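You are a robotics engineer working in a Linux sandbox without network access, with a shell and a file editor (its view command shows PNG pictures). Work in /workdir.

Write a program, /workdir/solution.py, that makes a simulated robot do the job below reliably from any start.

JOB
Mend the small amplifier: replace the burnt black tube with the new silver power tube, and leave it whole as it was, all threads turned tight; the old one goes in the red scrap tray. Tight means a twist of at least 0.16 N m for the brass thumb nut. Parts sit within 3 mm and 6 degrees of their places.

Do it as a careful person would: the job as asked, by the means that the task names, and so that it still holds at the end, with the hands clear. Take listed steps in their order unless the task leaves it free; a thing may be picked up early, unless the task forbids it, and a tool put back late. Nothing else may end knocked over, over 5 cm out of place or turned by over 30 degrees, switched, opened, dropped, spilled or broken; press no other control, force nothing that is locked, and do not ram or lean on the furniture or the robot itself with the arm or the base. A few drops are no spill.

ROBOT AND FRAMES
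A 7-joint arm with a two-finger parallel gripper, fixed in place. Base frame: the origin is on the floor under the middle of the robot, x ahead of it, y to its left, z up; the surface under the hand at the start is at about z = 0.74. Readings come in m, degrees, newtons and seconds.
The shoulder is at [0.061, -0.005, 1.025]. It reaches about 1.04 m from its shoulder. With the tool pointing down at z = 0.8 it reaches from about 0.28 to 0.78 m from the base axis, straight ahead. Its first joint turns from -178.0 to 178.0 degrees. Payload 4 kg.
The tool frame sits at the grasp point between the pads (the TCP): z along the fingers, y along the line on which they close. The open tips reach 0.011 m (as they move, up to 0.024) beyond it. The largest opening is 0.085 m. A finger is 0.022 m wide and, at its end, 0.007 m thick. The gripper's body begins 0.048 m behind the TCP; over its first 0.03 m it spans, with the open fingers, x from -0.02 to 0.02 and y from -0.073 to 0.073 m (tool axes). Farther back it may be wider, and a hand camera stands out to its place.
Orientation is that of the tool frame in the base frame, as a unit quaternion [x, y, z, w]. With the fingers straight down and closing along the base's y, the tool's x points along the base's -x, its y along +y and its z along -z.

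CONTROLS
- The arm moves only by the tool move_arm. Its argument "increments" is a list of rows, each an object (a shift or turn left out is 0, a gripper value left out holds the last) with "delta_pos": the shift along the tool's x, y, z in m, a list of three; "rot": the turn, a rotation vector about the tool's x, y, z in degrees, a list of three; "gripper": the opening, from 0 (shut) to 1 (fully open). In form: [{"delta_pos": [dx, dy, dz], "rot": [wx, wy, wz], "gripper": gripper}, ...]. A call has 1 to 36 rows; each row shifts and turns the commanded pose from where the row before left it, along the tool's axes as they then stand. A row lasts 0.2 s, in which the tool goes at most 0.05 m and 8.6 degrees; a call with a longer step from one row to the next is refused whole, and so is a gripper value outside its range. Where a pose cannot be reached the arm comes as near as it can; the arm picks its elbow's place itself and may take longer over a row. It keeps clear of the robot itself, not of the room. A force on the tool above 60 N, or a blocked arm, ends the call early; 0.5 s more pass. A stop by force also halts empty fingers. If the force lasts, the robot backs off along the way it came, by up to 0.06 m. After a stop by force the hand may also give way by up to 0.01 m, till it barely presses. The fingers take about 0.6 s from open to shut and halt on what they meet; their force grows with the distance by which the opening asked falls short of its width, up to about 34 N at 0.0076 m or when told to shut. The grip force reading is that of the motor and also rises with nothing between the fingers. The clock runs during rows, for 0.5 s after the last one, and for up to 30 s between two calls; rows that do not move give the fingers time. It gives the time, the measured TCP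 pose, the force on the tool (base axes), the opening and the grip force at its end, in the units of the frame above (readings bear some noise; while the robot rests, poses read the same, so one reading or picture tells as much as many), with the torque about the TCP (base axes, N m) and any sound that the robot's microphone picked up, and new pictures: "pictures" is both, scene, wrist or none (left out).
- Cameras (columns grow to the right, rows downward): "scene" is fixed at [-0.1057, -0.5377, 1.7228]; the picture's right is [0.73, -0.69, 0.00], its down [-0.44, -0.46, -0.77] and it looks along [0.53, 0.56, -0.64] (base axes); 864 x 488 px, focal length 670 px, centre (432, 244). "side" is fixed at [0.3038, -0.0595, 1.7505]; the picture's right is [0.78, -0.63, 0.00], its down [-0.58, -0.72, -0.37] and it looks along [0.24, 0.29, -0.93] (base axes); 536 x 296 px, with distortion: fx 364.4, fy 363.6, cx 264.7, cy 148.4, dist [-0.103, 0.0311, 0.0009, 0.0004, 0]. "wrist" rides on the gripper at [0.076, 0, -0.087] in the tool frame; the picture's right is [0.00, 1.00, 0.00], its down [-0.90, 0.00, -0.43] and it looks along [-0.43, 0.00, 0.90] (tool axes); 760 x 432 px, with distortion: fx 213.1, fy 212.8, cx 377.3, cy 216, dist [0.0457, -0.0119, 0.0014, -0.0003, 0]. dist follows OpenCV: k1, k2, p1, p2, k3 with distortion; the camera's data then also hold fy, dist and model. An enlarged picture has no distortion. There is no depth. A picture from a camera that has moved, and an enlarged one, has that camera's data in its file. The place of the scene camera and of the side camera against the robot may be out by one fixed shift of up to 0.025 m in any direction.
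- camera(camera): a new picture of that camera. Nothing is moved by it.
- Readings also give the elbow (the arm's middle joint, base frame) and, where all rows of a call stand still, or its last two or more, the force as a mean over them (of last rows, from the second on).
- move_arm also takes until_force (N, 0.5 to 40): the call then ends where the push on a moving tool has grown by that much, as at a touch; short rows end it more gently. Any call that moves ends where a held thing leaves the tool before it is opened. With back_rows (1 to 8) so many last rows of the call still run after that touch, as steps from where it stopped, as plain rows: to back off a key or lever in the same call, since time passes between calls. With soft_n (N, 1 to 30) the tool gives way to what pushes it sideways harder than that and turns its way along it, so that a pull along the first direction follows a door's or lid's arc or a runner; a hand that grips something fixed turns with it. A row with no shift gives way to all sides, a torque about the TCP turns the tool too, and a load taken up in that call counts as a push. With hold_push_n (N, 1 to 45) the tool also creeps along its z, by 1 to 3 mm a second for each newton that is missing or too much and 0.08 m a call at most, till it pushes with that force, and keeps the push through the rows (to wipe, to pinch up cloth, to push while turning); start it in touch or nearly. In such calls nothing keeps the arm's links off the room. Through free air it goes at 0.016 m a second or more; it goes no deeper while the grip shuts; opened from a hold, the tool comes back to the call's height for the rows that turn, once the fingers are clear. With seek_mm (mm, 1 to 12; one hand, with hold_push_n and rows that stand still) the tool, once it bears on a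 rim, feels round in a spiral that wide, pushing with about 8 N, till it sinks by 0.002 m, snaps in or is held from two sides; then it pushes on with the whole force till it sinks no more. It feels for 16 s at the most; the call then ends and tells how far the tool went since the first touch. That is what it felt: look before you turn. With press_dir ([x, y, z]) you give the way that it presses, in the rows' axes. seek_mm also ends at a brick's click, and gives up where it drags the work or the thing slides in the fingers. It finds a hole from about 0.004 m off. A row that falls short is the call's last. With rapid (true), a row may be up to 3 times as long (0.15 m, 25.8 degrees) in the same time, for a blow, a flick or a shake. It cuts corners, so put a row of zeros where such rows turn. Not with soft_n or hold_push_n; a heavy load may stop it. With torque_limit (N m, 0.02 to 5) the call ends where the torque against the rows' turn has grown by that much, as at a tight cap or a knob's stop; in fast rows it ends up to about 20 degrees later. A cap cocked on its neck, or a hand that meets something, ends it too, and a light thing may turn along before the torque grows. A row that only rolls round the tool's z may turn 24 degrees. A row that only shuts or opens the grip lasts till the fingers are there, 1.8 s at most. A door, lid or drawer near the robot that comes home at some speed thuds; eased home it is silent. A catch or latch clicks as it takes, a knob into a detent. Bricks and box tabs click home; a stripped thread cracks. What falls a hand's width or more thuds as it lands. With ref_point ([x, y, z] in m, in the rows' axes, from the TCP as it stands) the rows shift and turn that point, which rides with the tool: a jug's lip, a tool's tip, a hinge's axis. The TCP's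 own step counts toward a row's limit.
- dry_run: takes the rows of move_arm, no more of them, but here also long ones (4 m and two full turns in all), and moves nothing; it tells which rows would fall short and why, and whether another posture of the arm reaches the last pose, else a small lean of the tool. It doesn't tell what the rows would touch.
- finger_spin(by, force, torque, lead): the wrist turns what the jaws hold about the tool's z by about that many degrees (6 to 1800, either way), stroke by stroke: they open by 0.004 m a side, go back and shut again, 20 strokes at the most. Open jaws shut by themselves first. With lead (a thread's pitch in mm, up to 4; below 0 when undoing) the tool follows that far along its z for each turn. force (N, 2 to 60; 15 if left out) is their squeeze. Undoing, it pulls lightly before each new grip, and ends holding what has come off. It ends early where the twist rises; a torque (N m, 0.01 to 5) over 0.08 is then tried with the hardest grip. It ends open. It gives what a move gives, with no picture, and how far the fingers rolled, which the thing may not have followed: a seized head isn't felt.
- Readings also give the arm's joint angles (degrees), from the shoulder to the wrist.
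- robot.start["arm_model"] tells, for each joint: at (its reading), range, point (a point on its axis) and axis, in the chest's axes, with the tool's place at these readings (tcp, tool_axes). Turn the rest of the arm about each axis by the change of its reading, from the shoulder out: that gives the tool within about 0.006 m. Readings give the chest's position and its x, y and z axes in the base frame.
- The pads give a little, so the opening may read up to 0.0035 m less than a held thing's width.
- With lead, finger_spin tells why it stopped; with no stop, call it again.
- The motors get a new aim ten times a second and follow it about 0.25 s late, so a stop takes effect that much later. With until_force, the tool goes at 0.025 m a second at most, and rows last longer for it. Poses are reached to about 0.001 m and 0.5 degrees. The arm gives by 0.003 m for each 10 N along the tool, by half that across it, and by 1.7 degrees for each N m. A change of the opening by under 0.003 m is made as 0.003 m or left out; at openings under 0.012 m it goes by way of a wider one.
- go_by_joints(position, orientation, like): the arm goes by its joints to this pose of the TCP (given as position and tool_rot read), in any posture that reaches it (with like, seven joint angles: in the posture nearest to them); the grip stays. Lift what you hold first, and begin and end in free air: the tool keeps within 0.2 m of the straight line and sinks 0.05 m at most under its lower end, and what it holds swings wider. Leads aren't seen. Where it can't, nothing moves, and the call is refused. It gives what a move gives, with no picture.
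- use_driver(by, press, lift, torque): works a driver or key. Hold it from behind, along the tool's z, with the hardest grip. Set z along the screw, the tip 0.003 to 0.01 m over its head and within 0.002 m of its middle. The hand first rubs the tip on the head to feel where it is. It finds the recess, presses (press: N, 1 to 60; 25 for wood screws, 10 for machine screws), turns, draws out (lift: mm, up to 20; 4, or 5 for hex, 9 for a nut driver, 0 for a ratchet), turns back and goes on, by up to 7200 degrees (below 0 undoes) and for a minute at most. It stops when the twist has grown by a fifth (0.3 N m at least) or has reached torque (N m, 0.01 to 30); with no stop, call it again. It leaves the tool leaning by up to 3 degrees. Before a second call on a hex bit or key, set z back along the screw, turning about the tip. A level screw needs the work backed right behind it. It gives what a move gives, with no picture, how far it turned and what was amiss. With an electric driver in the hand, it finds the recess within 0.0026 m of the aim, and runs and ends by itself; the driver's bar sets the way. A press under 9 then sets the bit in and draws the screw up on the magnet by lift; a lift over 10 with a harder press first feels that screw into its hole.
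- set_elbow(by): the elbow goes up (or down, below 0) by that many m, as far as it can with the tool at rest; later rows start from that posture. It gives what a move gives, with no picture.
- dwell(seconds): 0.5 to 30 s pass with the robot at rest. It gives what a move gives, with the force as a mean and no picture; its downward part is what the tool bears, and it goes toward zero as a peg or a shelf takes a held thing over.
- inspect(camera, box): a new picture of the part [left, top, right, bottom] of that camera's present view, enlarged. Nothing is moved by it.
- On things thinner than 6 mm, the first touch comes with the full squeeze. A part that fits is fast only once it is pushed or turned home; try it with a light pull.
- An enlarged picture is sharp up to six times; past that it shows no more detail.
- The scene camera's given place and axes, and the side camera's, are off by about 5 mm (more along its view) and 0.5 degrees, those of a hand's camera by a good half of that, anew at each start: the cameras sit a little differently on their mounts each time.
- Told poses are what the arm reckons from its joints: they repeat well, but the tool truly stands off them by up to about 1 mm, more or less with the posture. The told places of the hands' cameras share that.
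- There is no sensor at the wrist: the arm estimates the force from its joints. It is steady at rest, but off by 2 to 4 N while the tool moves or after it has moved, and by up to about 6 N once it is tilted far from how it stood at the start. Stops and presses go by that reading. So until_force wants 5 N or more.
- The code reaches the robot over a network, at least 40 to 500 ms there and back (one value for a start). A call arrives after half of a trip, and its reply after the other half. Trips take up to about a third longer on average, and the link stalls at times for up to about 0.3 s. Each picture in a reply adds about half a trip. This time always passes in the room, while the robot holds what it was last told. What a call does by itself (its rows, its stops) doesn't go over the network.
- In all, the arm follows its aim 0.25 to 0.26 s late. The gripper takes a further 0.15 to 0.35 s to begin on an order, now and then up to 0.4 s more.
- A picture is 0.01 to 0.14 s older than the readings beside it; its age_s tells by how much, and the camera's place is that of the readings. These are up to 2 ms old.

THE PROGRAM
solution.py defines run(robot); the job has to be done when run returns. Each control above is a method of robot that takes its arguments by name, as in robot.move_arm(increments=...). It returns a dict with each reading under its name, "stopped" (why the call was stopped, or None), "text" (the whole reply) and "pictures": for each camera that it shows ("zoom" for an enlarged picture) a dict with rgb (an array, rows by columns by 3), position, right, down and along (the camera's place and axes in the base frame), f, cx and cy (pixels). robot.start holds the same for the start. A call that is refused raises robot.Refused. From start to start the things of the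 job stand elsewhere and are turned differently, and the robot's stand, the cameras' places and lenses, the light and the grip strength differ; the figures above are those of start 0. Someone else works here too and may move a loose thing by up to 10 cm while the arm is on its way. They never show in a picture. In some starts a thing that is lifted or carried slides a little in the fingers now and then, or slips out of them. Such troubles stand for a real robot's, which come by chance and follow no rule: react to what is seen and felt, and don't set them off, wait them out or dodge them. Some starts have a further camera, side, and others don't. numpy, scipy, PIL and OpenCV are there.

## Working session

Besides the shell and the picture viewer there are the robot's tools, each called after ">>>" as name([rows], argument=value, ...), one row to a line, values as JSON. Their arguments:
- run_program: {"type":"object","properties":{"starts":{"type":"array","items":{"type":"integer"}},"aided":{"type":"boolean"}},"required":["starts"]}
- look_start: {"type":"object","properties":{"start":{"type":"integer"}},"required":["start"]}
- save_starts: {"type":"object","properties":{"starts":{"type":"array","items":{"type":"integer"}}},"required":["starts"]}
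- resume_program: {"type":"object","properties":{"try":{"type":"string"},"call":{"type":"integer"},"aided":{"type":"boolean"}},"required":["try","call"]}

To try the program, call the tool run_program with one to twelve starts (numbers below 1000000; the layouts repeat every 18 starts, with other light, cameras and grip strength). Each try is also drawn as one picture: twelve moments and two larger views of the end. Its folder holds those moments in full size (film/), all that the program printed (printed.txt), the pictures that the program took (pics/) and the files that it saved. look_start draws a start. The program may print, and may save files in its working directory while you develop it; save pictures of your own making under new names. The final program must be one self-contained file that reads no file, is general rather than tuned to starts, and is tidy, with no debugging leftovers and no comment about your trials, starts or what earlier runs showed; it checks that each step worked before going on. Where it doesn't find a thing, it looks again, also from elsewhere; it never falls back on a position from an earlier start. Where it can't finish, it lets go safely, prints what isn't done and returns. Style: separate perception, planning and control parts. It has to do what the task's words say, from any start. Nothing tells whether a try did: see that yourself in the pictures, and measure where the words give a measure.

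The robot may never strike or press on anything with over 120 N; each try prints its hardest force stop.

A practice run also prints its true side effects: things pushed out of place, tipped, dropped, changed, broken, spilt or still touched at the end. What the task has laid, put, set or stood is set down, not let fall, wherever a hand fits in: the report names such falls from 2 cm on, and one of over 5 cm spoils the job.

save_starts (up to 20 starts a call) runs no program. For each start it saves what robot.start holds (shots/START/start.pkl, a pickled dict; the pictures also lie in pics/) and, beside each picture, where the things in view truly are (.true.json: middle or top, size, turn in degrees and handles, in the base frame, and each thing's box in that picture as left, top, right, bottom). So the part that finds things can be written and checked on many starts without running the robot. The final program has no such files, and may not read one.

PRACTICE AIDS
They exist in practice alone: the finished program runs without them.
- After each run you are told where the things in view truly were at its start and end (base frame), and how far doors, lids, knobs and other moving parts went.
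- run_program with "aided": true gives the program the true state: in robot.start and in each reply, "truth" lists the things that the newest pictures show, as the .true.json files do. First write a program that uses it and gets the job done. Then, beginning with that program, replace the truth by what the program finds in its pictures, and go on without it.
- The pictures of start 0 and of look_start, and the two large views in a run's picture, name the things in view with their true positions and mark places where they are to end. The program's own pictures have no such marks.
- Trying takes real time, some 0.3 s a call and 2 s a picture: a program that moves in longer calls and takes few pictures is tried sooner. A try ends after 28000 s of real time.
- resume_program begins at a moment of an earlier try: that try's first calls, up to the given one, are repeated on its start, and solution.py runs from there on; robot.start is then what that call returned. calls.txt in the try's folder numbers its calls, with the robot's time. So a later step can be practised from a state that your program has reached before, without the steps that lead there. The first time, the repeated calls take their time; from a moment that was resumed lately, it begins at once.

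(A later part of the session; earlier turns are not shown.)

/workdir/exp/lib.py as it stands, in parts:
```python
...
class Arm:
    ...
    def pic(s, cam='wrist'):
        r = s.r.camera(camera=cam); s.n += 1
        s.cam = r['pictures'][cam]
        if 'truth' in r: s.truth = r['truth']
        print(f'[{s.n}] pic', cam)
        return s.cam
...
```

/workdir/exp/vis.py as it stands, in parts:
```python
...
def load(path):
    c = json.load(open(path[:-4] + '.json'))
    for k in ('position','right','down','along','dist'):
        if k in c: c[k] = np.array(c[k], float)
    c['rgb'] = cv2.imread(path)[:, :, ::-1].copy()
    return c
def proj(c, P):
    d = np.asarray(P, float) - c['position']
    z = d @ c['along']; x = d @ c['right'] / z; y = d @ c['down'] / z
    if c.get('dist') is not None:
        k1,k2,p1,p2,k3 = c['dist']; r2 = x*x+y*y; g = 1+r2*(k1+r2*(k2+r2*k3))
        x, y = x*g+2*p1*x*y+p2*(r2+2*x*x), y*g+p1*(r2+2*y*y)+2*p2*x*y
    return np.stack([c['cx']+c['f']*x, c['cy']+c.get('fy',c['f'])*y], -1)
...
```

View /workdir/tmp/a.png

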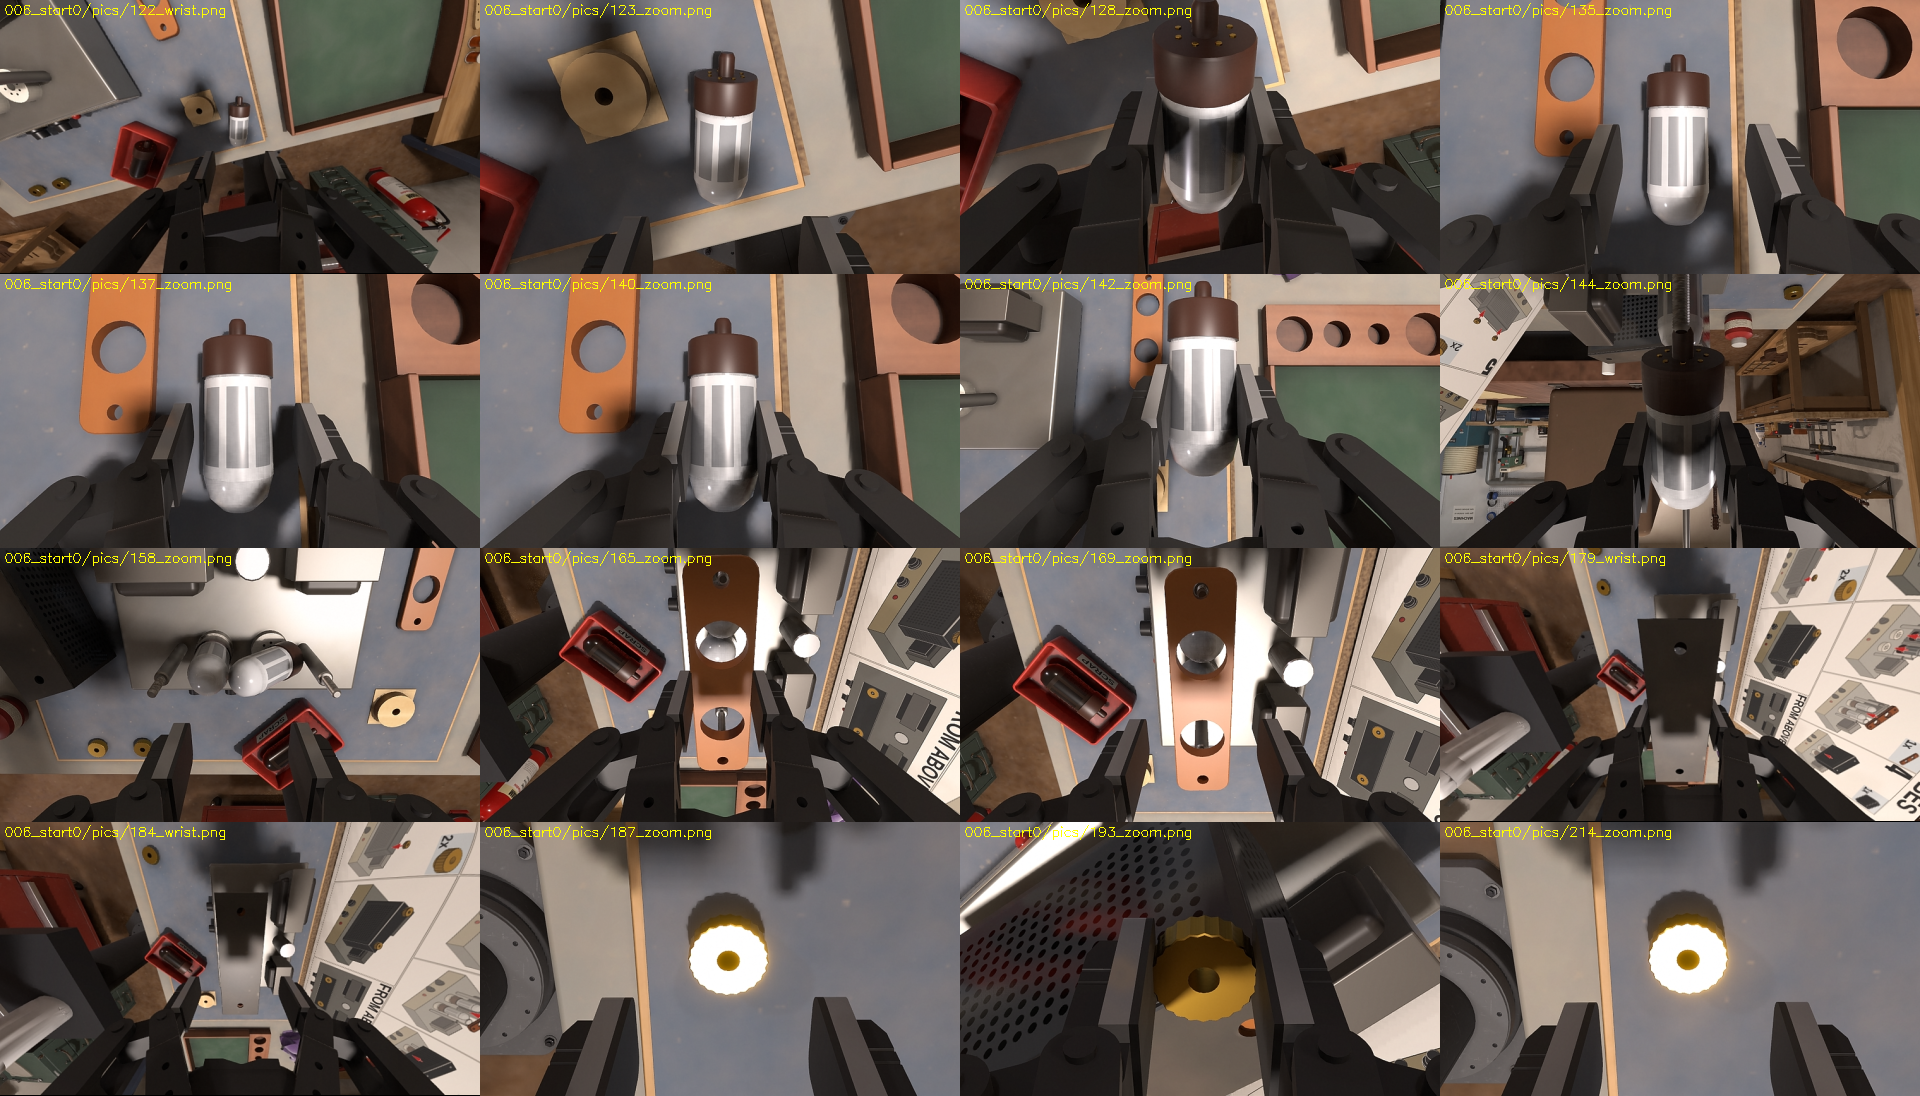

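View /workdir/tmp/c.png

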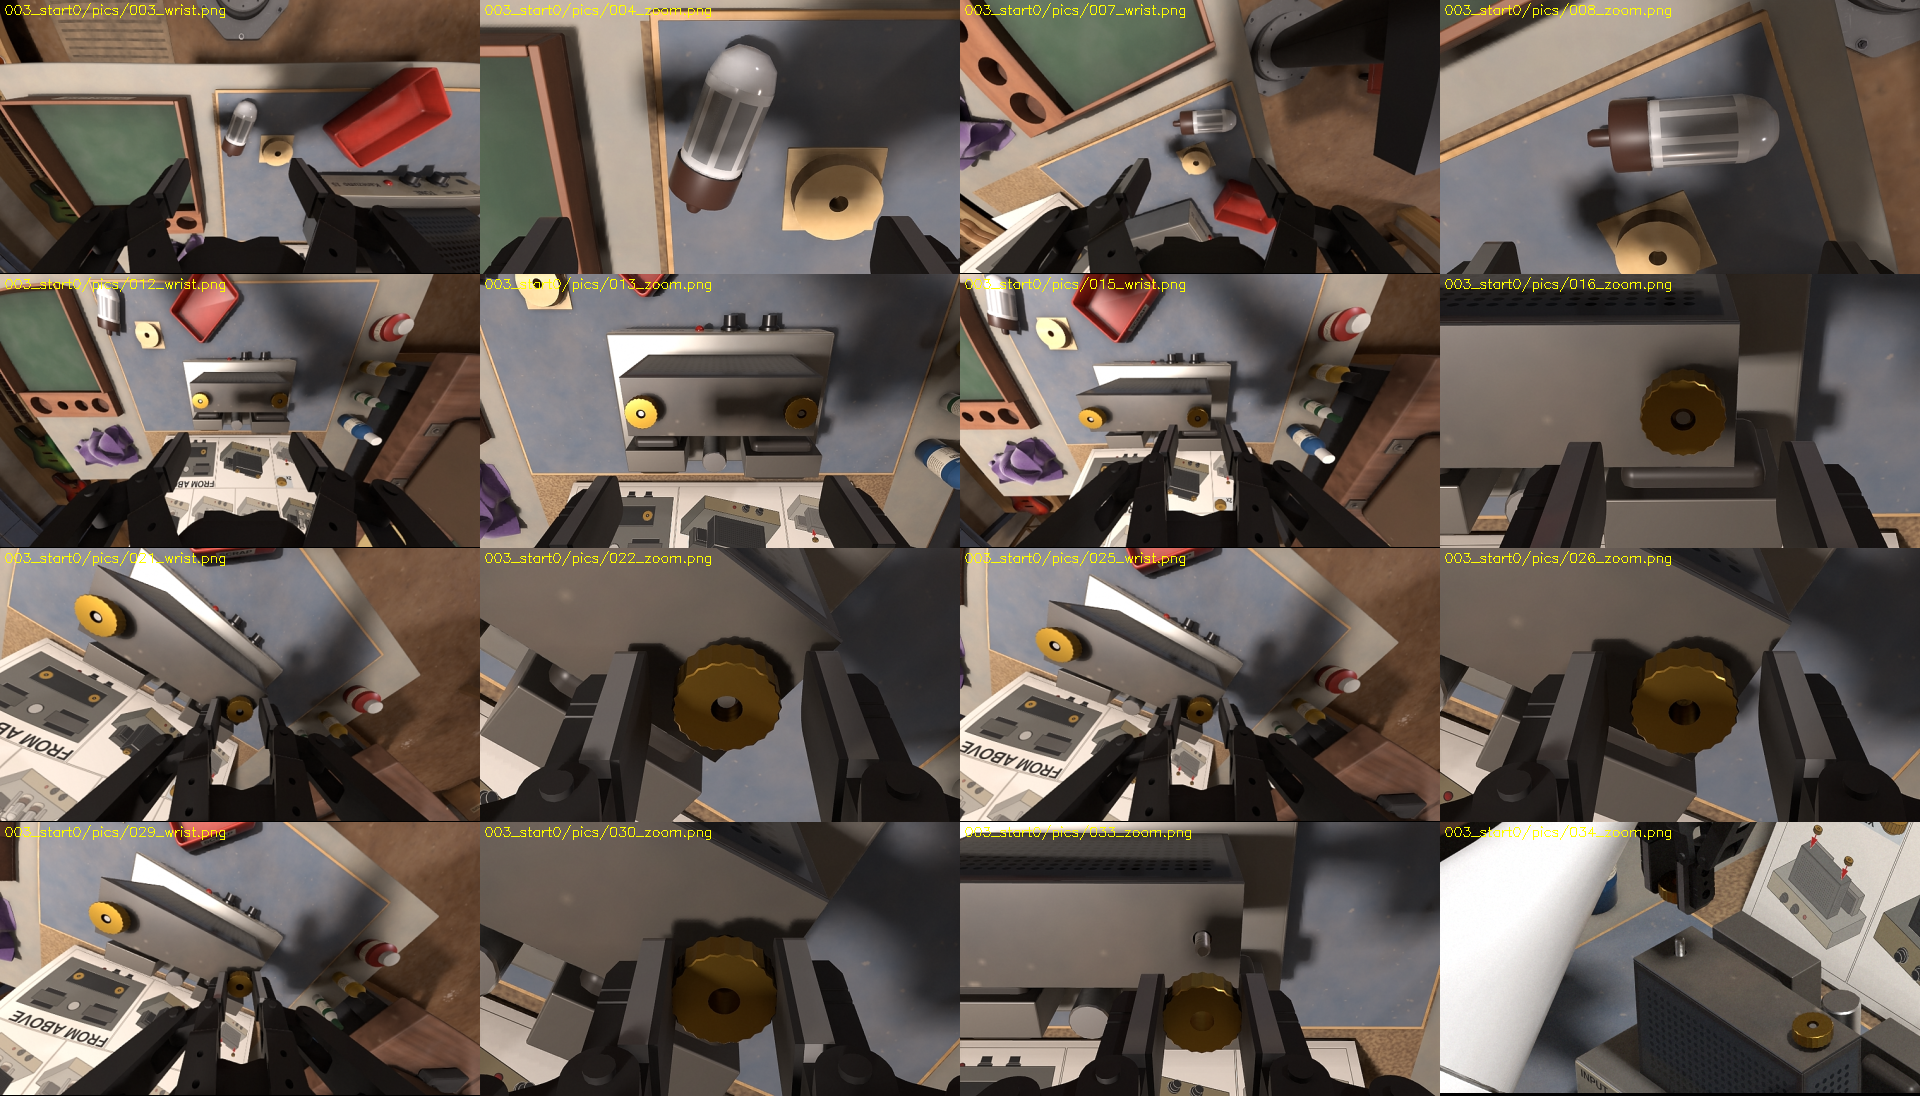

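```bash
cd /workdir; cat > tmp/col.py <<'E'
import sys,json,numpy as np,cv2,pickle
sys.path.insert(0,'exp'); from vis import *
np.set_printoptions(precision=2,suppress=True,linewidth=200)
for s in range(18):
    T=json.load(open(f'shots/{s}/pics/000_scene.true.json'))['things']
    T+=json.load(open(f'shots/{s}/pics/000_wrist.true.json'))['things']
    g=lambda n:[t for t in T if t['name']==n][0]
    cg=g('tube cage'); Y=np.radians(cg['yaw']+90); C=np.array(cg['centre'][:2]); v=np.array([np.cos(Y),np.sin(Y)]); u=np.array([-v[1],v[0]])
    b=g('blue job board'); tr=g('red scrap tray'); tb=g('silver power tube')
    uv=lambda t:np.round([(np.array(t['centre'][:2])-C)@u,(np.array(t['centre'][:2])-C)@v],3)
    out=f"{s:2d} C={C} Y={np.degrees(Y):.0f} az={np.degrees(np.arctan2(C[1],C[0])):.0f} board {uv(b)*1000} tray {uv(tr)*1000} {tr['yaw']-np.degrees(Y):.0f} tube {uv(tb)*1000} {tb['yaw']-np.degrees(Y):.0f}"
    c=load(f'shots/{s}/pics/000_wrist.png')
    def ch(P):
        q=proj(c,np.array(P)).round().astype(int).reshape(-1,2); q=q[(q[:,0]>=0)&(q[:,0]<760)&(q[:,1]>=0)&(q[:,1]<432)]
        if not len(q): return None
        x=np.log(np.median(c['rgb'][q[:,1],q[:,0]],0)+8.); return np.array([x[0]-x[1],x[1]-x[2],np.exp(x[1])])
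    B=[[*(C+u*a+v*bb),0.747] for a in np.arange(-.25,.25,.02) for bb in np.arange(-.16,-.08,.02)]
    Tb=[[*(C+u*a+v*-.195),0.74] for a in np.arange(-.25,.25,.02)]
    print(out,'| board',ch(B),'table',ch(Tb),'tray',ch([[*tr['centre'][:2],0.765]]), 'grain', np.median(np.abs(cv2.Laplacian(c['rgb'][...,1].astype(np.float32),-1))))
s=pickle.load(open('shots/0/start.pkl','rb')); print(s.keys(), s['pictures']['wrist'].keys(), s['arm_model'])
E
python3 tmp/col.py
```

```text
 0 C=[0.58 0.23] Y=0 az=21 board [-10. -10.] tray [ -65. -140.] 135 tube [-248. -128.] 160 | board [  0.03  -0.03 145.  ] table [  0.11   0.09 185.  ] tray [  0.64   0.08 133.  ] grain 3.0Traceback (most recent call last):
  File "/workdir/tmp/col.py", line 9, in <module>
    b=g('blue job board'); tr=g('red scrap tray'); tb=g('silver power tube')
  File "/workdir/tmp/col.py", line 7, in <lambda>
    g=lambda n:[t for t in T if t['name']==n][0]
               ~~~~~~~~~~~~~~~~~~~~~~~~~~~~~~^^^
IndexError: list index out of range
```

```bash
cd /workdir; sed -i "s#    T+=json.load(open(f'shots/{s}/pics/000_wrist.true.json'))\['things'\]#    T+=json.load(open(f'shots/{s}/pics/000_wrist.true.json'))['things']+json.load(open(f'shots/{s}/pics/000_side.true.json'))['things']#; s#b=g('blue job board');#b=([t for t in T if 'board' in t['name']]+[cg])[0];#" tmp/col.py; python3 tmp/col.py
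```

```text
 0 C=[0.58 0.23] Y=0 az=21 board [-10. -10.] tray [ -65. -140.] 135 tube [-248. -128.] 160 | board [  0.03  -0.03 145.  ] table [  0.11   0.09 185.  ] tray [  0.64   0.08 133.  ] grain 3.0Traceback (most recent call last):
  File "/workdir/tmp/col.py", line 9, in <module>
    b=([t for t in T if 'board' in t['name']]+[cg])[0]; tr=g('red scrap tray'); tb=g('silver power tube')
                                                           ~^^^^^^^^^^^^^^^^^^
  File "/workdir/tmp/col.py", line 7, in <lambda>
    g=lambda n:[t for t in T if t['name']==n][0]
               ~~~~~~~~~~~~~~~~~~~~~~~~~~~~~~^^^
IndexError: list index out of range
```

```bash
cd /workdir; grep -o '"name": "[^"]*"' shots/*/pics/*.true.json | sed 's/.*"name"/name/' | sort | uniq -c;  cat shots/1/pics/000_scene.true.json
```

```text
     18 name: "amplifier chassis"
     12 name: "blue job board"
    108 name: "brass thumb nut"
     24 name: "fret wax bottle"
     21 name: "fretboard oil bottle"
      3 name: "red scrap tray"
     54 name: "scrap"
     54 name: "silver power tube"
      9 name: "string cleaner bottle"
     54 name: "tube cage"
      3 name: "wooden care kit"
{"time_s": 0.0, "things": [{"name": "tube cage", "centre": [0.571, 0.395, 0.843], "size": [0.148, 0.048, 0.092], "yaw": -45.0, "tilt": 0, "foot_top_z": [0.797, 0.889], "box": [452, 225, 520, 333]}, {"name": "silver power tube", "centre": [0.692, 0.183, 0.763], "size": [0.032, 0.032, 0.083], "yaw": -141.0, "tilt": 92, "foot_top_z": [0.745, 0.78], "box": [474, 426, 535, 459]}, {"name": "brass thumb nut", "centre": [0.53, 0.436, 0.895], "size": [0.024, 0.024, 0.012], "yaw": -45.0, "tilt": 0, "foot_top_z": [0.889, 0.901], "box": [463, 223, 478, 236]}, {"name": "brass thumb nut", "centre": [0.612, 0.354, 0.895], "size": [0.024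, 0.024, 0.012], "yaw": -45.0, "tilt": 0, "foot_top_z": [0.889, 0.901], "box": [492, 266, 509, 280]}, {"name": "scrap", "top": [0.762, 0.288, 0.751], "size": [0.104, 0.069], "yaw": -45.0}, {"name": "fret wax bottle", "centre": [0.288, 0.536, 0.766], "size": [0.046, 0.046, 0.052], "yaw": -45.0, "tilt": 0, "foot_top_z": [0.74, 0.792], "box": [365, 212, 389, 243]}]}
```

```bash
cd /workdir; sed -i "s#tr=g('red scrap tray');#tr=g('scrap'); tr['centre']=tr['top'];#" tmp/col.py; python3 tmp/col.py
```

```text
 0 C=[0.58 0.23] Y=0 az=21 board [-10. -10.] tray [ -65. -140.] 135 tube [-248. -128.] 160 | board [  0.03  -0.03 145.  ] table [  0.11   0.09 185.  ] tray [  0.64   0.08 133.  ] grain 3.0
 1 C=[0.57 0.4 ] Y=45 az=35 board [0. 0.] tray [-211.   59.] -90 tube [-235.  -64.] -186 | board [  0.01   0.   146.  ] table [  0.07   0.11 179.  ] tray [ 0.13  0.08 37.  ] grain 4.0
 2 C=[0.63 0.03] Y=0 az=2 board [300. -25.] tray [-225.  -13.] 109 tube [-176. -127.] 155 | board [  0.01   0.01 114.  ] table [  0.08   0.14 148.  ] tray [ 0.93  0.19 74.  ] grain 2.0
 3 C=[0.47 0.36] Y=45 az=38 board [0. 0.] tray [-210.   60.] -90 tube [-125. -168.] -81 | board [  0.03   0.02 134.5 ] table [  0.09   0.16 166.  ] tray [ 0.86  0.18 90.  ] grain 4.0
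 4 C=[ 0.54 -0.43] Y=-45 az=-39 board [0. 0.] tray [-239.  -25.] 74 tube [ -12. -122.] -78 | board [  0.01  -0.02 134.  ] table [  0.07   0.11 174.  ] tray [ 0.89  0.14 92.  ] grain 2.0
 5 C=[0.43 0.32] Y=45 az=37 board [300. -25.] tray [-207.   16.] -214 tube [ -58. -110.] 3 | board [  0.04   0.03 155.  ] table [  0.09   0.15 212.  ] tray [ 0.92  0.2  98.  ] grain 4.0
 6 C=[ 0.53 -0.12] Y=0 az=-13 board [300. -25.] tray [-210.   60.] -90 tube [-199. -168.] 78 | board [  0.     0.02 144.  ] table [  0.06   0.14 189.  ] tray [  0.59   0.12 140.  ] grain 4.0
 7 C=[ 0.58 -0.12] Y=0 az=-12 board [300. -25.] tray [-173.    4.] 0 tube [ -49. -115.] 153 | board [  0.05   0.05 134.  ] table [  0.11   0.17 176.  ] tray [  0.78   0.16 103.  ] grain 3.0
 8 C=[ 0.58 -0.12] Y=0 az=-12 board [0. 0.] tray [-210.   60.] -90 tube [-160. -125.] 28 | board [  0.05   0.07 150.5 ] table [  0.12   0.19 183.  ] tray [ 1.01  0.29 91.  ] grain 4.0
 9 C=[0.63 0.07] Y=0 az=7 board [-10. -10.] tray [-210.   60.] -90 tube [ -20. -137.] -10 | board [ -0.06  -0.07 157.5 ] table [  0.01   0.06 201.  ] tray [ 1.02  0.27 17.  ] grain 4.0
10 C=[ 0.63 -0.03] Y=0 az=-2 board [0. 0.] tray [ -66. -150.] 96 tube [-255. -108.] -49 | board [  0.04  -0.01 137.  ] table [  0.08   0.12 169.  ] tray [ 0.95  0.16 88.  ] grain 2.0
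11 C=[ 0.36 -0.47] Y=-45 az=-52 board [301. -25.] tray [-187.   21.] -1 tube [-245. -110.] -54 | board [ -0.03  -0.02 130.  ] table [  0.06   0.11 167.  ] tray [  0.67   0.1  103.  ] grain 3.0
12 C=[ 0.53 -0.03] Y=0 az=-3 board [300. -25.] tray [-218.  -31.] -136 tube [-188. -145.] 124 | board [  0.02   0.04 139.  ] table [  0.08   0.17 184.  ] tray [  0.59   0.14 132.  ] grain 3.0
13 C=[ 0.47 -0.5 ] Y=-45 az=-47 board [0. 0.] tray [-260.  -27.] 178 tube [-136.  -97.] -15 | board [ -0.05  -0.05 154.5 ] table [  0.01   0.09 189.  ] tray [ 0.9   0.14 89.  ] grain 4.0
14 C=[ 0.5  -0.47] Y=-45 az=-43 board [0. 0.] tray [-233.   -0.] -80 tube [-175. -158.] 41 | board [  0.05   0.01 140.  ] table [  0.11   0.14 176.  ] tray [  0.81   0.14 110.  ] grain 3.0
15 C=[0.68 0.03] Y=0 az=2 board [0. 0.] tray [-210.   60.] -90 tube [-215.  -22.] -49 | board [ -0.03  -0.04 141.  ] table [  0.04   0.11 176.  ] tray [ 1.04  0.18 77.  ] grain 3.0
16 C=[ 0.63 -0.03] Y=0 az=-2 board [0. 0.] tray [-233.    0.] -34 tube [-199. -161.] 117 | board [  0.06   0.03 166.5 ] table [  0.11   0.16 204.  ] tray [  0.73   0.16 126.  ] grain 2.0
17 C=[0.63 0.07] Y=0 az=7 board [0. 0.] tray [-216.   -8.] 91 tube [ -16. -101.] -46 | board [  0.02   0.04 166.  ] table [  0.08   0.18 203.  ] tray [  0.88   0.21 105.  ] grain 5.0
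dict_keys(['stopped', 'text', 'clock', 'position', 'tool_rot', 'force', 'wrist_torque', 'gripper_width', 'grasp_force', 'joint angles', 'elbow', 'chest position', 'chest axes', 'pictures', 'arm_model']) dict_keys(['position', 'right', 'down', 'along', 'f', 'cx', 'cy', 'fy', 'dist', 'model', 'age_s', 'rgb']) {'at': [6.04, 12.75, -33.34, 80.26, 6.95, 89.04, 141.14], 'range': [[-175.0, 175.0], [-126.0, 126.0], [-175.0, 175.0], [2.0, 145.0], [-175.0, 175.0], [-117.0, 117.0], [-175.0, 175.0]], 'point': [[0.06, 0.0, -0.1284], [0.0606, -0.0053, 0.0], [0.1074, -0.0068, 0.2052], [0.1496, 0.003, 0.4112], [0.308, 0.1387, 0.4084], [0.3904, 0.2052, 0.4066], [0.3902, 0.2054, 0.2392]], 'axis': [[0.0, 0.0, 1.0], [-0.1052, 0.9944, 0.0], [-0.2195, -0.0232, -0.9753], [-0.621, 0.7744, 0.1213], [-0.7788, -0.6271, 0.0168], [-0.6272, 0.7789, 0.0003], [0.0002, -0.0002, 1.0]], 'slides': [False, False, False, False, False, False, False], 'tcp': [0.3902, 0.2054, 0.0971], 'tool_axes': [[-1.0, 0.0003, 0.0002], [0.0003, 1.0, 0.0002], [-0.0002, 0.0002, -1.0]]}
```

```bash
mkdir -p /workdir/src; cd /workdir; cat > src/00_head.py <<'E'
"""Replace the burnt tube of the small amplifier.

The nuts, the cage and the keeper bar come off and are set down on the board, the black tube goes
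into the scrap tray, the silver one into its socket, and the rest goes back on in reverse order.

Lengths are in metres and angles in degrees. A pose is a 4 x 4 matrix. The amplifier's own frame
lies on the board under the middle of the cage: x to its back, y to its left, z up.
"""
import itertools

import cv2
import numpy as np
from scipy.ndimage import map_coordinates
from scipy.optimize import least_squares
from scipy.spatial.transform import Rotation

# ======================================================================================
# Dimensions
# ======================================================================================

BOARD_LEVEL = 0.747                                 # the bench top and the board's thickness
BOARD_X, BOARD_Y = (-0.18, 0.16), (-0.28, 0.26)     # the board in the amplifier's frame
CHASSIS_TOP, SOCKET_TOP, KEEPER_TOP, CAGE_TOP, STUD_TOP, NUT_TOP = 0.05, 0.064, 0.136, 0.142, 0.153, 0.154
STUD_Y, SOCKET_Y = 0.058, 0.026
PITCH = 0.001                                       # of the studs' thread
SPIGOT, TUBE_LENGTH, TUBE_RADIUS = 0.012, 0.071, 0.016
TUBE_GRIP = 0.036                                   # where the glass is held, from the foot of the base
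CAMERA_PLACE = np.array([0.076, 0.0, -0.087])       # the hand camera in the tool frame
CAMERA_AXES = np.array([[0.0, -0.902, -0.432], [1.0, 0.0, 0.0], [0.0, -0.432, 0.902]])
FULL_OPENING = 0.085
UP = np.array([0.0, 0.0, 1.0])


class Trouble(Exception):
    """A step did not work."""


# ======================================================================================
# Geometry
# ======================================================================================

def pose_of(position=(0, 0, 0), axes=np.eye(3)):
    pose = np.eye(4)
    pose[:3, :3], pose[:3, 3] = axes, position
    return pose


def frame(position=(0, 0, 0), yaw=0.0, pitch=0.0):
    return pose_of(position, Rotation.from_euler('ZY', [yaw, pitch], degrees=True).as_matrix())


def motion(step):
    """The pose of a shift and a rotation vector; several steps give several poses."""
    step = np.asarray(step, float)
    poses = np.zeros(step.shape[:-1] + (4, 4))
    poses[..., :3, :3] = Rotation.from_rotvec(step[..., 3:], degrees=True).as_matrix()
    poses[..., :3, 3], poses[..., 3, 3] = step[..., :3], 1.0
    return poses


def step_between(start, end):
    """The shift and rotation vector, in the axes of start, that lead to end."""
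    change = np.linalg.inv(start) @ end
    return np.r_[change[:3, 3], Rotation.from_matrix(change[:3, :3]).as_rotvec(degrees=True)]


def shifted(pose, offset):
    return pose_of(pose[:3, 3] + offset, pose[:3, :3])


def raised(pose, height):
    return shifted(pose, height * UP)


def carry(pose, points):
    """Points given in a pose's frame, seen from outside it."""
    return points @ np.swapaxes(pose[..., :3, :3], -1, -2) + pose[..., None, :3, 3]


def spot(pose, *point):
    return pose[:3, :3] @ point + pose[:3, 3]


def yaw_of(pose):
    return np.degrees(np.arctan2(pose[1, 0], pose[0, 0]))


def wrap(angle):
    return (angle + 180.0) % 360.0 - 180.0


def tool_pose(position, heading, lean=0.0):
    """The tool pointing down, its camera looking toward heading, its body leaning that way by lean."""
    return frame(position, heading) @ frame(pitch=180.0 + lean)


def stance_of(pose):
    """The heading and the lean of a tool pose."""
    heading = np.degrees(np.arctan2(-pose[0, 1], pose[1, 1]))
    ahead = frame(yaw=heading)[:3, 0]
    return heading, np.degrees(np.arctan2(-pose[:3, 2] @ ahead, -pose[2, 2]))


def corners(low, high):
    return np.array(list(itertools.product(*zip(low, high))))


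def tip_reach(opening):
    """How far the finger tips stand beyond the TCP."""
    return np.sqrt(0.0571 ** 2 - (0.0376 - (FULL_OPENING - opening) / 2) ** 2) - 0.032


def hand_boxes(opening):
    """The hand as boxes (low corner, high corner) in the tool frame; the fingers come first."""
    tip, half = tip_reach(opening), opening / 2
    finger = [((-0.011, half, tip - 0.012), (0.011, half + 0.0075, tip)),
              ((-0.0135, half, tip - 0.032), (0.0135, half + 0.015, tip - 0.012)),
              ((-0.019, half, tip - 0.05), (0.019, half + 0.03, tip - 0.032)),
              ((-0.02, 0.012, -0.06), (0.02, min(half + 0.045, 0.075), tip - 0.05))]
    finger += [((a[0], -b[1], a[2]), (b[0], -a[1], b[2])) for a, b in finger]
    return finger + [((-0.02, -0.073, -0.085), (0.02, 0.073, -0.048)),
                     ((-0.042, -0.042, -0.2), (0.042, 0.042, -0.085)),
                     ((0.06, -0.016, -0.135), (0.1, 0.016, -0.08)),
                     ((0.035, -0.046, -0.175), (0.085, 0.046, -0.135)),
                     ((-0.055, -0.018, -0.125), (-0.035, 0.018, -0.085)),
                     ((-0.045, -0.06, -0.36), (0.045, 0.06, -0.2))]

E
cat > src/10_shapes.py <<'E'

# ======================================================================================
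# Perception: what the parts look like
# ======================================================================================

def arc(radius, count, centre=(0, 0, 0), start=0.0, end=360.0):
    """Edge points along a level circle: rows of position and tangent."""
    angle = np.radians(start + (np.arange(count) + 0.5) * (end - start) / count)
    cos, sin, zero = np.cos(angle), np.sin(angle), np.zeros(count)
    return np.c_[np.c_[cos, sin, zero] * radius + centre, -sin, cos, zero]


def line(start, end, count):
    start, end = np.array(start, float), np.array(end, float)
    share = (np.arange(count)[:, None] + 0.5) / count
    return np.c_[start + share * (end - start), np.tile((end - start) / np.linalg.norm(end - start), (count, 1))]


def rectangle(length, width, gap, corner=0.0, centre=(0, 0, 0)):
    """Edge points, gap apart, along the straight parts of a level rectangle."""
    x, y, sides = length / 2, width / 2, []
    for sign in (-1, 1):
        sides.append(line((corner - x, sign * y, 0), (x - corner, sign * y, 0), round(length / gap)))
        sides.append(line((sign * x, corner - y, 0), (sign * x, y - corner, 0), round(1.5 * width / gap)))
    return np.vstack(sides) + np.r_[centre, 0, 0, 0]


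class Shape:
    """A part's edges and coloured patches in its own frame, whose origin is the middle of its top.

    rest is the origin's height over what the part lies on, period the turn after which it looks the
    same, bounds a box around it. A patch is a colour, points that have it and points that do not.
    """

    def __init__(self, name, edges, rest, period, bounds, patches=()):
        self.name, self.edges, self.rest, self.period = name, np.vstack(edges), rest, period
        self.bounds, self.patches = bounds, patches

    def outline(self, eye):
        return self.edges


class TubeShape(Shape):
    """A tube: x runs from the foot of the base toward the dome. Its outline depends on the view."""

    def __init__(self, name):
        dome = np.radians(np.linspace(10, 86, 14))
        along = np.r_[np.linspace(-0.008, -0.004, 5), np.linspace(0.002, 0.015, 9), np.linspace(0.021, 0.051, 11)]
        self.along = np.r_[along, 0.053 + 0.018 * np.sin(dome)]
        self.radius = np.r_[[0.004] * 5, [0.016] * 9, [0.015] * 11, 0.015 * np.cos(dome)]
        self.slope = np.r_[np.zeros(25), -0.015 / 0.018 * np.tan(dome)]
        base = np.array([(x, y, 0.012) for x in (0.004, 0.008, 0.013) for y in (-0.009, -0.003, 0.003, 0.009)])
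        around = np.array([(x, y, 0) for x in (0.004, 0.012) for y in (-0.024, 0.024)])
        glass = np.vstack([base + (0.02, 0, 0), base + (0.045, 0, 0)])
        super().__init__(name, [np.zeros((0, 6))], TUBE_RADIUS, 360, ((-SPIGOT, -0.016, -0.016), (TUBE_LENGTH, 0.016, 0.016)),
                         [('brown', base, around), ('brown', base, glass)])

    def outline(self, eye):
        toward = np.arctan2(eye[2], eye[1])
        grazing = (self.radius - self.slope * (self.along - eye[0])) / np.hypot(eye[1], eye[2])
        seen, edges = np.abs(grazing) < 1, []
        for sign in (-1, 1):
            angle = toward + sign * np.arccos(grazing[seen])
            ring = np.c_[np.cos(angle), np.sin(angle)]
            points = np.c_[self.along[seen], ring * self.radius[seen, None]]
            tangents = np.cross(np.c_[-self.slope[seen], ring], points - eye)
            edges.append(np.c_[points, tangents / np.linalg.norm(tangents, axis=1)[:, None]])
        for x in (0.0, 0.017):
            rim = arc(TUBE_RADIUS, 14, (0, 0, x), np.degrees(toward) - 70, np.degrees(toward) + 70)
            edges.append(rim[:, [2, 0, 1, 5, 3, 4]])
        return np.vstack(edges)


def holes(radius, count, x, z=0.0):
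    return np.vstack([arc(radius, count, (sign * x, 0, z)) for sign in (-1, 1)])


NUT = Shape('nut', [arc(0.0117, 32), arc(0.0035, 16)], 0.012, 0, ((-0.012, -0.012, -0.012), (0.012, 0.012, 0)),
            [('brass', arc(0.008, 16)[:, :3], arc(0.019, 16)[:, :3])])
CAGE = Shape('cage', [rectangle(0.148, 0.048, 0.005), holes(0.004, 14, STUD_Y)], 0.092, 180,
             ((-0.074, -0.024, -0.092), (0.074, 0.024, 0)))
KEEPER = Shape('keeper bar', [rectangle(0.136, 0.034, 0.005, 0.008), holes(0.00375, 14, STUD_Y), holes(0.01325, 20, SOCKET_Y)],
               0.008, 180, ((-0.068, -0.017, -0.008), (0.068, 0.017, 0)),
               [('orange', rectangle(0.125, 0.026, 0.008)[:, :3], rectangle(0.15, 0.05, 0.008)[:, :3])])
TRAY = Shape('scrap tray', [rectangle(0.11, 0.075, 0.005, 0.006)], 0.03, 180, ((-0.055, -0.0375, -0.03), (0.055, 0.0375, 0)),
             [('red', rectangle(0.1, 0.065, 0.008)[:, :3], rectangle(0.125, 0.09, 0.008)[:, :3])])
STAND = Shape('tube stand', [arc(0.022, 36), arc(0.0045, 12)], 0.014, 0, ((-0.025, -0.025, -0.014), (0.025, 0.025, 0)),
              [('wood', arc(0.014, 16)[:, :3], arc(0.04, 16)[:, :3])])
SOCKET = Shape('socket', [arc(0.017, 36), arc(0.0044, 20)], 0.014, 0, ((-0.017, -0.017, -0.014), (0.017, 0.017, 0)))
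NEW_TUBE, OLD_TUBE = TubeShape('silver tube'), TubeShape('black tube')
BOARD = Shape('board', [rectangle(np.ptp(BOARD_X), np.ptp(BOARD_Y), 0.012, 0.01, (np.mean(BOARD_X), np.mean(BOARD_Y), 0))], 0.0, 360, None)
LID = Shape('amplifier', [rectangle(0.048, 0.148, 0.005, 0.0, (0, 0, CAGE_TOP))]
            + [arc(0.0117, 28, (0, y, NUT_TOP)) for y in (-STUD_Y, STUD_Y)], 0.0, 360, None,
            [('brass', arc(0.008, 12, (0, y, NUT_TOP))[:, :3], arc(0.022, 12, (0, y, NUT_TOP))[:, :3]) for y in (-STUD_Y, STUD_Y)])

# Colours as hue and least saturation in the plane of log(red / green) and log(green / blue).
COLOURS = {'red': (8, 0.5), 'brown': (18, 0.25), 'orange': (45, 0.5), 'brass': (76, 0.5), 'wood': (66, 0.3)}

E
cat > src/20_vision.py <<'E'

# ======================================================================================
# Perception: finding shapes in pictures
# ======================================================================================

def edge_field(image, blur=1.0):
    """Per pixel the edge's direction as a doubled-angle vector, of length near 1 on a clear edge."""
    level = cv2.GaussianBlur(np.log(image + 15.0), (0, 0), blur)
    level += 1.5 * (level - level.mean(axis=2, keepdims=True))
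    gx, gy = cv2.Sobel(level, -1, 1, 0), cv2.Sobel(level, -1, 0, 1)
    xx, yy, xy = (gx * gx).sum(axis=2), (gy * gy).sum(axis=2), (gx * gy).sum(axis=2)
    floor = 4.0 * np.median(xx + yy) + 0.02
    return np.dstack([xx - yy, 2 * xy]) / (xx + yy + floor)[..., None]


def colour_map(image, colour):
    """Per pixel how much it has a colour, from 0 to 1."""
    level = np.log(cv2.GaussianBlur(image, (0, 0), 1.0) + 6.0)
    a, b = level[..., 0] - level[..., 1], level[..., 1] - level[..., 2]
    hue, saturation = COLOURS[colour]
    off = wrap(np.degrees(np.arctan2(b, a)) - hue)
    return np.exp(-(off / 22.0) ** 4) * np.clip(2.0 * np.hypot(a, b) / saturation - 1.0, 0, 1)


class Picture:
    """A picture with its camera. For the hand camera, mount corrects the told pose."""

    def __init__(self, data, mount=np.eye(4), opening=None):
        self.image = np.asarray(data['rgb'], np.float32)
        axes = Rotation.from_matrix(np.array([data['right'], data['down'], data['along']]).T).as_matrix()
        self.told = pose_of(data['position'], axes)
        self.pose = self.told @ mount
        self.focal = np.array([data['f'], data.get('fy', data['f'])])
        self.centre = np.array([data['cx'], data['cy']])
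        self.dist = data.get('dist')
        self.size = np.array(self.image.shape[1::-1])
        self.clear = np.zeros(self.image.shape[:2], np.uint8)
        self.clear[3:-3, 3:-3] = 1
        self.cache = {}
        if opening is not None:
            tool = self.told @ np.linalg.inv(pose_of(CAMERA_PLACE, CAMERA_AXES))
            for low, high in hand_boxes(opening)[:9]:
                hull = cv2.convexHull(self.project(carry(tool, corners(low, high))).round().astype(np.int32))
                cv2.fillConvexPoly(self.clear, hull, 0)

    def project(self, points, pose=None):
        pose = self.pose if pose is None else pose
        local = (points - pose[:3, 3]) @ pose[:3, :3]
        flat = np.clip(local[..., :2] / np.maximum(local[..., 2:], 1e-3), -20, 20)
        if self.dist is not None:
            k1, k2, p1, p2, k3 = self.dist
            x, y = flat[..., 0], flat[..., 1]
            r2 = np.minimum(x * x + y * y, 4.5)
            gain = 1 + r2 * (k1 + r2 * (k2 + r2 * k3))
            flat = np.stack([x * gain + 2 * p1 * x * y + p2 * (r2 + 2 * x * x),
                             y * gain + p1 * (r2 + 2 * y * y) + 2 * p2 * x * y], -1)
        return flat * self.focal + self.centre

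    def scale(self, point):
        """Pixels per metre at a point."""
        return self.focal[0] / max((point - self.pose[:3, 3]) @ self.pose[:3, 2], 1e-3)

    def sample(self, layer, pixels):
        """The values of a layer at pixels, and whether these are in plain view."""
        at = np.clip(np.rint(pixels), 0, self.size - 1).astype(int)
        return layer[at[..., 1], at[..., 0]], self.clear[at[..., 1], at[..., 0]] > 0

    def layer(self, kind, spread=0.0):
        """The edge field or a colour map, made once."""
        key = kind, round(spread)
        if key not in self.cache:
            if kind == 'edges':
                self.cache[key] = edge_field(self.image, 1.0 + 0.7 * key[1])
            else:
                self.cache[key] = colour_map(self.image, kind)
        return self.cache[key]

    def outline(self, shape, pose):
        return shape.outline(spot(np.linalg.inv(pose), *self.pose[:3, 3]))

    def trace(self, edges, poses):
        """Pixels and unit normals of edge points."""
        pixels = self.project(carry(poses, edges[:, :3]))
        along = self.project(carry(poses, edges[:, :3] + 1e-4 * edges[:, 3:])) - pixels
        along /= np.linalg.norm(along, axis=-1, keepdims=True) + 1e-12
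        return pixels, along[..., ::-1] * (-1, 1)

    def top_view(self, middle, reach, cell):
        """The level plane through middle as a square picture (columns along x, rows along y)."""
        steps = np.arange(-round(reach / cell), round(reach / cell) + 1) * cell
        points = np.stack(np.broadcast_arrays(steps[None, :], steps[:, None], 0.0), -1) + middle
        pixels = self.project(points).astype(np.float32)
        image = cv2.GaussianBlur(self.image, (0, 0), max(0.4 * cell * self.scale(middle), 0.3))
        return (cv2.remap(image, pixels, None, cv2.INTER_LINEAR, borderMode=cv2.BORDER_REPLICATE),
                cv2.remap(self.clear, pixels, None, cv2.INTER_NEAREST).astype(np.float32), points)


def likeness(picture, shape, poses, spread=0.0):
    """How well a shape shows at each of some similar poses: about 1 for clear edges all round."""
    pixels, normals = picture.trace(picture.outline(shape, poses[len(poses) // 2]), poses)
    field, seen = picture.sample(picture.layer('edges', spread), pixels)
    nx, ny = normals[..., 0], normals[..., 1]
    support = seen * (field[..., 0] * (nx * nx - ny * ny) + field[..., 1] * 2 * nx * ny)
    score = support.sum(-1) / np.maximum(seen.sum(-1), 0.6 * seen.shape[-1])
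    for colour, *places in shape.patches:
        for sign, points in zip((1, -1), places):
            values, seen = picture.sample(picture.layer(colour), picture.project(carry(poses, points)))
            score += sign * 0.5 / len(shape.patches) * (values * seen).sum(-1) / np.maximum(seen.sum(-1), 1)
    return score


def sweep(picture, shape, pose, spans, gap):
    """The best pose on a grid around a guess; spans are its half widths, gap its step as a length."""
    lever = np.abs(picture.outline(shape, pose)[:, :3]).max()
    gaps = [gap] * 3 + [np.degrees(gap / lever)] * 3
    grids = [np.linspace(-span, span, 2 * int(np.ceil(span / step)) + 1) for span, step in zip(spans, gaps)]
    poses = pose @ motion(np.stack(np.meshgrid(*grids, indexing='ij'), -1).reshape(-1, 6))
    spread = min(0.6 * gap * picture.scale(pose[:3, 3]), 5.0)
    chunks = np.array_split(poses, len(poses) // 2000 + 1)
    return poses[np.concatenate([likeness(picture, shape, chunk, spread) for chunk in chunks]).argmax()]


def scan(picture, shape, middle, reach, cell=0.0015, count=4):
    """The likeliest poses of a shape that lies level anywhere within reach of middle."""
    image, clear, points = picture.top_view(middle, reach + 0.08, cell)
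    colours = sorted({patch[0] for patch in shape.patches})
    layers = np.dstack([edge_field(image)] + [colour_map(image, colour) for colour in colours]) * clear[..., None]
    edges = shape.outline(UP)
    half = int(np.abs(edges[:, :2]).max() * 1.4 / cell + 0.02 / cell)
    best, best_yaw = np.full(clear.shape, -1.0), np.zeros(clear.shape)
    for yaw in np.arange(0, shape.period or 1, 4):
        turn, kernel = frame(yaw=yaw), np.zeros((2 * half + 1, 2 * half + 1, layers.shape[2]), np.float32)
        tangents = carry(turn, edges[:, 3:])
        marks = [(edges[:, :3], 0, tangents[:, 1] ** 2 - tangents[:, 0] ** 2), (edges[:, :3], 1, -2 * tangents[:, 0] * tangents[:, 1])]
        for colour, *places in shape.patches:
            marks += [(p, 2 + colours.index(colour), sign * 0.5 / len(shape.patches)) for sign, p in zip((1, -1), places)]
        for place, channel, weight in marks:
            at = np.rint(carry(turn, place)[:, :2] / cell).astype(int) + half
            np.add.at(kernel[..., channel], (at[:, 1], at[:, 0]), weight / len(place))
        score = np.pad(cv2.matchTemplate(layers, kernel, cv2.TM_CCORR), half, constant_values=-1)
        best_yaw[score > best] = yaw
        best = np.maximum(best, score)
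    best[np.abs(points - middle).max(axis=2) > reach] = -1
    poses = []
    for _ in range(count):
        row, column = np.unravel_index(best.argmax(), best.shape)
        poses.append(frame(points[row, column], best_yaw[row, column]))
        cv2.circle(best, (int(column), int(row)), int(0.012 / cell), -1, -1)
    return poses


def nearest_edges(picture, pixels, normals, window):
    """For each pixel the distance along its normal to the likeliest edge, and a weight for it."""
    offsets = np.arange(-window - 1.5, window + 1.51, 0.5)
    sideways = normals[:, None, None, ::-1] * (-1, 1) * np.array([-1.5, 0, 1.5])[:, None]
    at = pixels[:, None, None] + offsets[:, None, None] * normals[:, None, None] + sideways
    at = at.reshape(len(pixels), -1, 2).astype(np.float32)
    profile = cv2.remap(picture.image, at, None, cv2.INTER_LINEAR, borderMode=cv2.BORDER_REPLICATE)
    profile = profile.reshape(len(pixels), len(offsets), 3, 3).mean(axis=2)
    change = profile[:, 4:] + profile[:, 3:-1] - profile[:, 1:-3] - profile[:, :-4]
    change = np.linalg.norm(change + 1.5 * (change - change.mean(axis=2, keepdims=True)), axis=2)
    contrast = change / (profile[:, 2:-2].mean(axis=2) + 30.0)
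    peaks = (change[:, 1:-1] >= change[:, :-2]) & (change[:, 1:-1] >= change[:, 2:])
    clarity = contrast[:, 1:-1] / (contrast[:, 1:-1] + 0.4)
    best = (peaks * clarity * np.exp(-(offsets[3:-3] / window) ** 2)).argmax(axis=1)
    rows = np.arange(len(pixels))
    before, peak, after = (change[rows, best + k] for k in range(3))
    offset = offsets[3:-3][best] + 0.25 * (before - after) / np.minimum(before - 2 * peak + after, -1e-6)
    return np.clip(offset, -window, window), (peaks * clarity)[rows, best] * picture.sample(picture.clear, pixels)[1]


def refine(picture, shape, pose, freedom, slack=0.0015):
    """Draw a shape's outline onto the picture's edges; freedom is how far each coordinate may stray."""
    freedom = np.array(freedom, float)
    free, step = np.flatnonzero(freedom), np.zeros(6)
    probes = np.diag([1e-4] * 3 + [0.1] * 3)[free]
    widest = np.clip(slack * picture.scale(pose[:3, 3]), 3.0, 14.0)
    for window in np.geomspace(widest, 2.0, 7):
        current = pose @ motion(step)
        edges = picture.outline(shape, current)
        pixels, normals = picture.trace(edges, current)
        offsets, weights = nearest_edges(picture, pixels, normals, window)
        moved = picture.project(carry(pose @ motion(step + probes), edges[:, :3]))
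        slopes = ((moved - pixels) * normals).sum(-1).T / probes.sum(axis=1) * freedom[free]
        change = np.zeros(len(free))
        for _ in range(4):
            trust = weights / (1 + ((offsets - slopes @ change) / (0.35 * window)) ** 2)
            change = np.linalg.solve(slopes.T @ (trust[:, None] * slopes) + np.eye(len(free)),
                                     slopes.T @ (trust * offsets) - step[free] / freedom[free])
        step[free] += change * freedom[free]
    return pose @ motion(step)


def rate(picture, shape, pose):
    return float(likeness(picture, shape, pose[None])[0])

E
cat > tmp/dv.py <<'E'
import json,glob,sys,time,pickle
import numpy as np, cv2
np.set_printoptions(precision=2,suppress=True,linewidth=220)
for f in sorted(glob.glob('/workdir/src/[0-7]*.py')): exec(compile(open(f).read(),f,'exec'))
def data(path):
    c=json.load(open(path[:-4]+'.json')); c['rgb']=cv2.imread(path)[:,:,::-1].copy(); return c
def draw(pic,items,label='',crop=None,mask=True):
    im=pic.image.astype(np.uint8)[:,:,::-1].copy()
    im=(255*(im/255.)**0.7).astype(np.uint8)
    if mask:
        cs,_=cv2.findContours(pic.clear,cv2.RETR_LIST,cv2.CHAIN_APPROX_NONE); cv2.drawContours(im,cs,-1,(255,0,0),1)
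    K=2; im=cv2.resize(im,None,fx=K,fy=K,interpolation=cv2.INTER_CUBIC); allp=[]
    for k,(sh,pose) in enumerate(items):
        px,_=pic.trace(pic.outline(sh,pose),pose); allp.append(px)
        for p in px: cv2.circle(im,tuple(int(v) for v in np.rint((p+.5)*K-.5)),2,[(0,255,0),(255,0,255),(0,255,255)][k%3],-1)
    if crop:
        p=np.vstack(allp)*K; c=(p.min(0)+p.max(0))/2; r=np.ptp(p,axis=0).max()*.5*crop+10
        M=np.array([[240/r,0,240-c[0]*240/r],[0,240/r,240-c[1]*240/r]]); im=cv2.warpAffine(im,M,(480,480),flags=cv2.INTER_AREA)
    for i,l in enumerate(label.split('\n')): cv2.putText(im,l,(4,16+18*i),0,0.55,(0,0,0),3); cv2.putText(im,l,(4,16+18*i),0,0.55,(0,255,255),1)
    return im
def sheet(ims,cols,w,out='/workdir/tmp/a.png'):
    ims=[cv2.resize(i,(w,int(i.shape[0]*w/i.shape[1])),interpolation=cv2.INTER_AREA) for i in ims]
    H=max(i.shape[0] for i in ims); ims=[np.pad(i,((0,H-i.shape[0]),(0,0),(0,0))) for i in ims]
    while len(ims)%cols: ims.append(np.zeros_like(ims[0]))
    cv2.imwrite(out,np.vstack([np.hstack(ims[j:j+cols]) for j in range(0,len(ims),cols)]))
E
cat > tmp/t1.py <<'E'
exec(open('/workdir/tmp/dv.py').read())
ims=[]
def go(f,w,sh,z,mid=(0.55,0.2),reach=0.3,free=(.01,.01,.003,0,0,5)):
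    p=Picture(data('runs/'+f+'.png'),opening=w); t=time.time()
    c=[refine(p,sh,q,free,0.003) for q in scan(p,sh,np.array([*mid,z]),reach)]
    s=[rate(p,sh,q) for q in c]; q=c[int(np.argmax(s))]
    print(f,sh.name,np.array(s),q[:3,3]*1000,round(yaw_of(q),1),round(time.time()-t,1)); ims.append(draw(p,[(sh,q)],f+'\n'+sh.name,1.5))
go('003_start0/pics/008_zoom',.085,NEW_TUBE,.763)
go('003_start0/pics/004_zoom',.085,NEW_TUBE,.763)
go('006_start0/pics/135_zoom',.046,NEW_TUBE,.763)
go('004_start0/pics/003_wrist',.085,NEW_TUBE,.763)
go('004_start0/pics/003_wrist',.085,TRAY,.777)
go('004_start0/pics/078_zoom',.06,TRAY,.777)
go('004_start0/pics/003_wrist',.085,STAND,.761)
go('006_start0/pics/123_zoom',.046,STAND,.761)
go('003_start0/pics/016_zoom',.04,NUT,.901)
go('006_start0/pics/187_zoom',.04,NUT,.759)
go('004_start0/pics/092_wrist',.07,CAGE,.839)
go('004_start0/pics/095_zoom',.06,KEEPER,.883)
go('005_start0/pics/158_wrist',.04,KEEPER,.755)
go('005_start0/pics/155_zoom',.04,SOCKET,.811)
go('005_start0/pics/158_wrist',.04,NUT,.759)
sheet(ims,5,380)
E
python3 tmp/t1.py
```

```text
003_start0/pics/008_zoom silver tube [1.21 0.84 0.38 0.47] [481.64 -36.87 768.31] 160.9 4.1
003_start0/pics/004_zoom silver tube [0.39 0.47 0.43 0.21] [478.56 -31.05 762.93] -5.3 3.2
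006_start0/pics/135_zoom silver tube [1.17 0.49 0.82 0.45] [633.01 -23.86 767.59] 178.0 3.2
004_start0/pics/003_wrist silver tube [0.92 0.67 0.55 0.31] [488.1  -39.93 761.64] 163.1 3.5
004_start0/pics/003_wrist scrap tray [1.39 1.04 0.78 1.12] [450.61 157.74 781.68] 134.6 1.9
004_start0/pics/078_zoom scrap tray [1.39 1.08 0.83 1.03] [444.17 161.55 778.61] 134.5 1.7
004_start0/pics/003_wrist tube stand [1.31 1.26 1.12 0.78] [538.21 322.89 760.13] 0.0 0.5
006_start0/pics/123_zoom tube stand [1.37 0.65 0.45 0.53] [496.85  32.76 764.89] -0.0 0.4
003_start0/pics/016_zoom nut [1.35 0.17 0.02 0.23] [581.46 283.94 904.04] -0.0 0.4
006_start0/pics/187_zoom nut [0.91 0.27 0.1  0.14] [436.46 355.83 760.25] -0.0 0.4
004_start0/pics/092_wrist cage [0.85 0.43 0.43 0.72] [627.21 414.4  842.09] 17.2 1.5
004_start0/pics/095_zoom keeper bar [1.1  0.55 0.5  0.73] [585.55 228.01 887.38] 90.2 1.9
005_start0/pics/158_wrist keeper bar [1.45 0.76 0.78 0.73] [500.28 413.51 758.15] 91.2 1.8
005_start0/pics/155_zoom socket [ 0.98  0.19  0.34 -0.03] [590.04 197.44 819.12] -0.1 0.4
005_start0/pics/158_wrist nut [1.39 1.39 0.59 0.59] [433.91 418.63 758.41] 0.0 0.5
```

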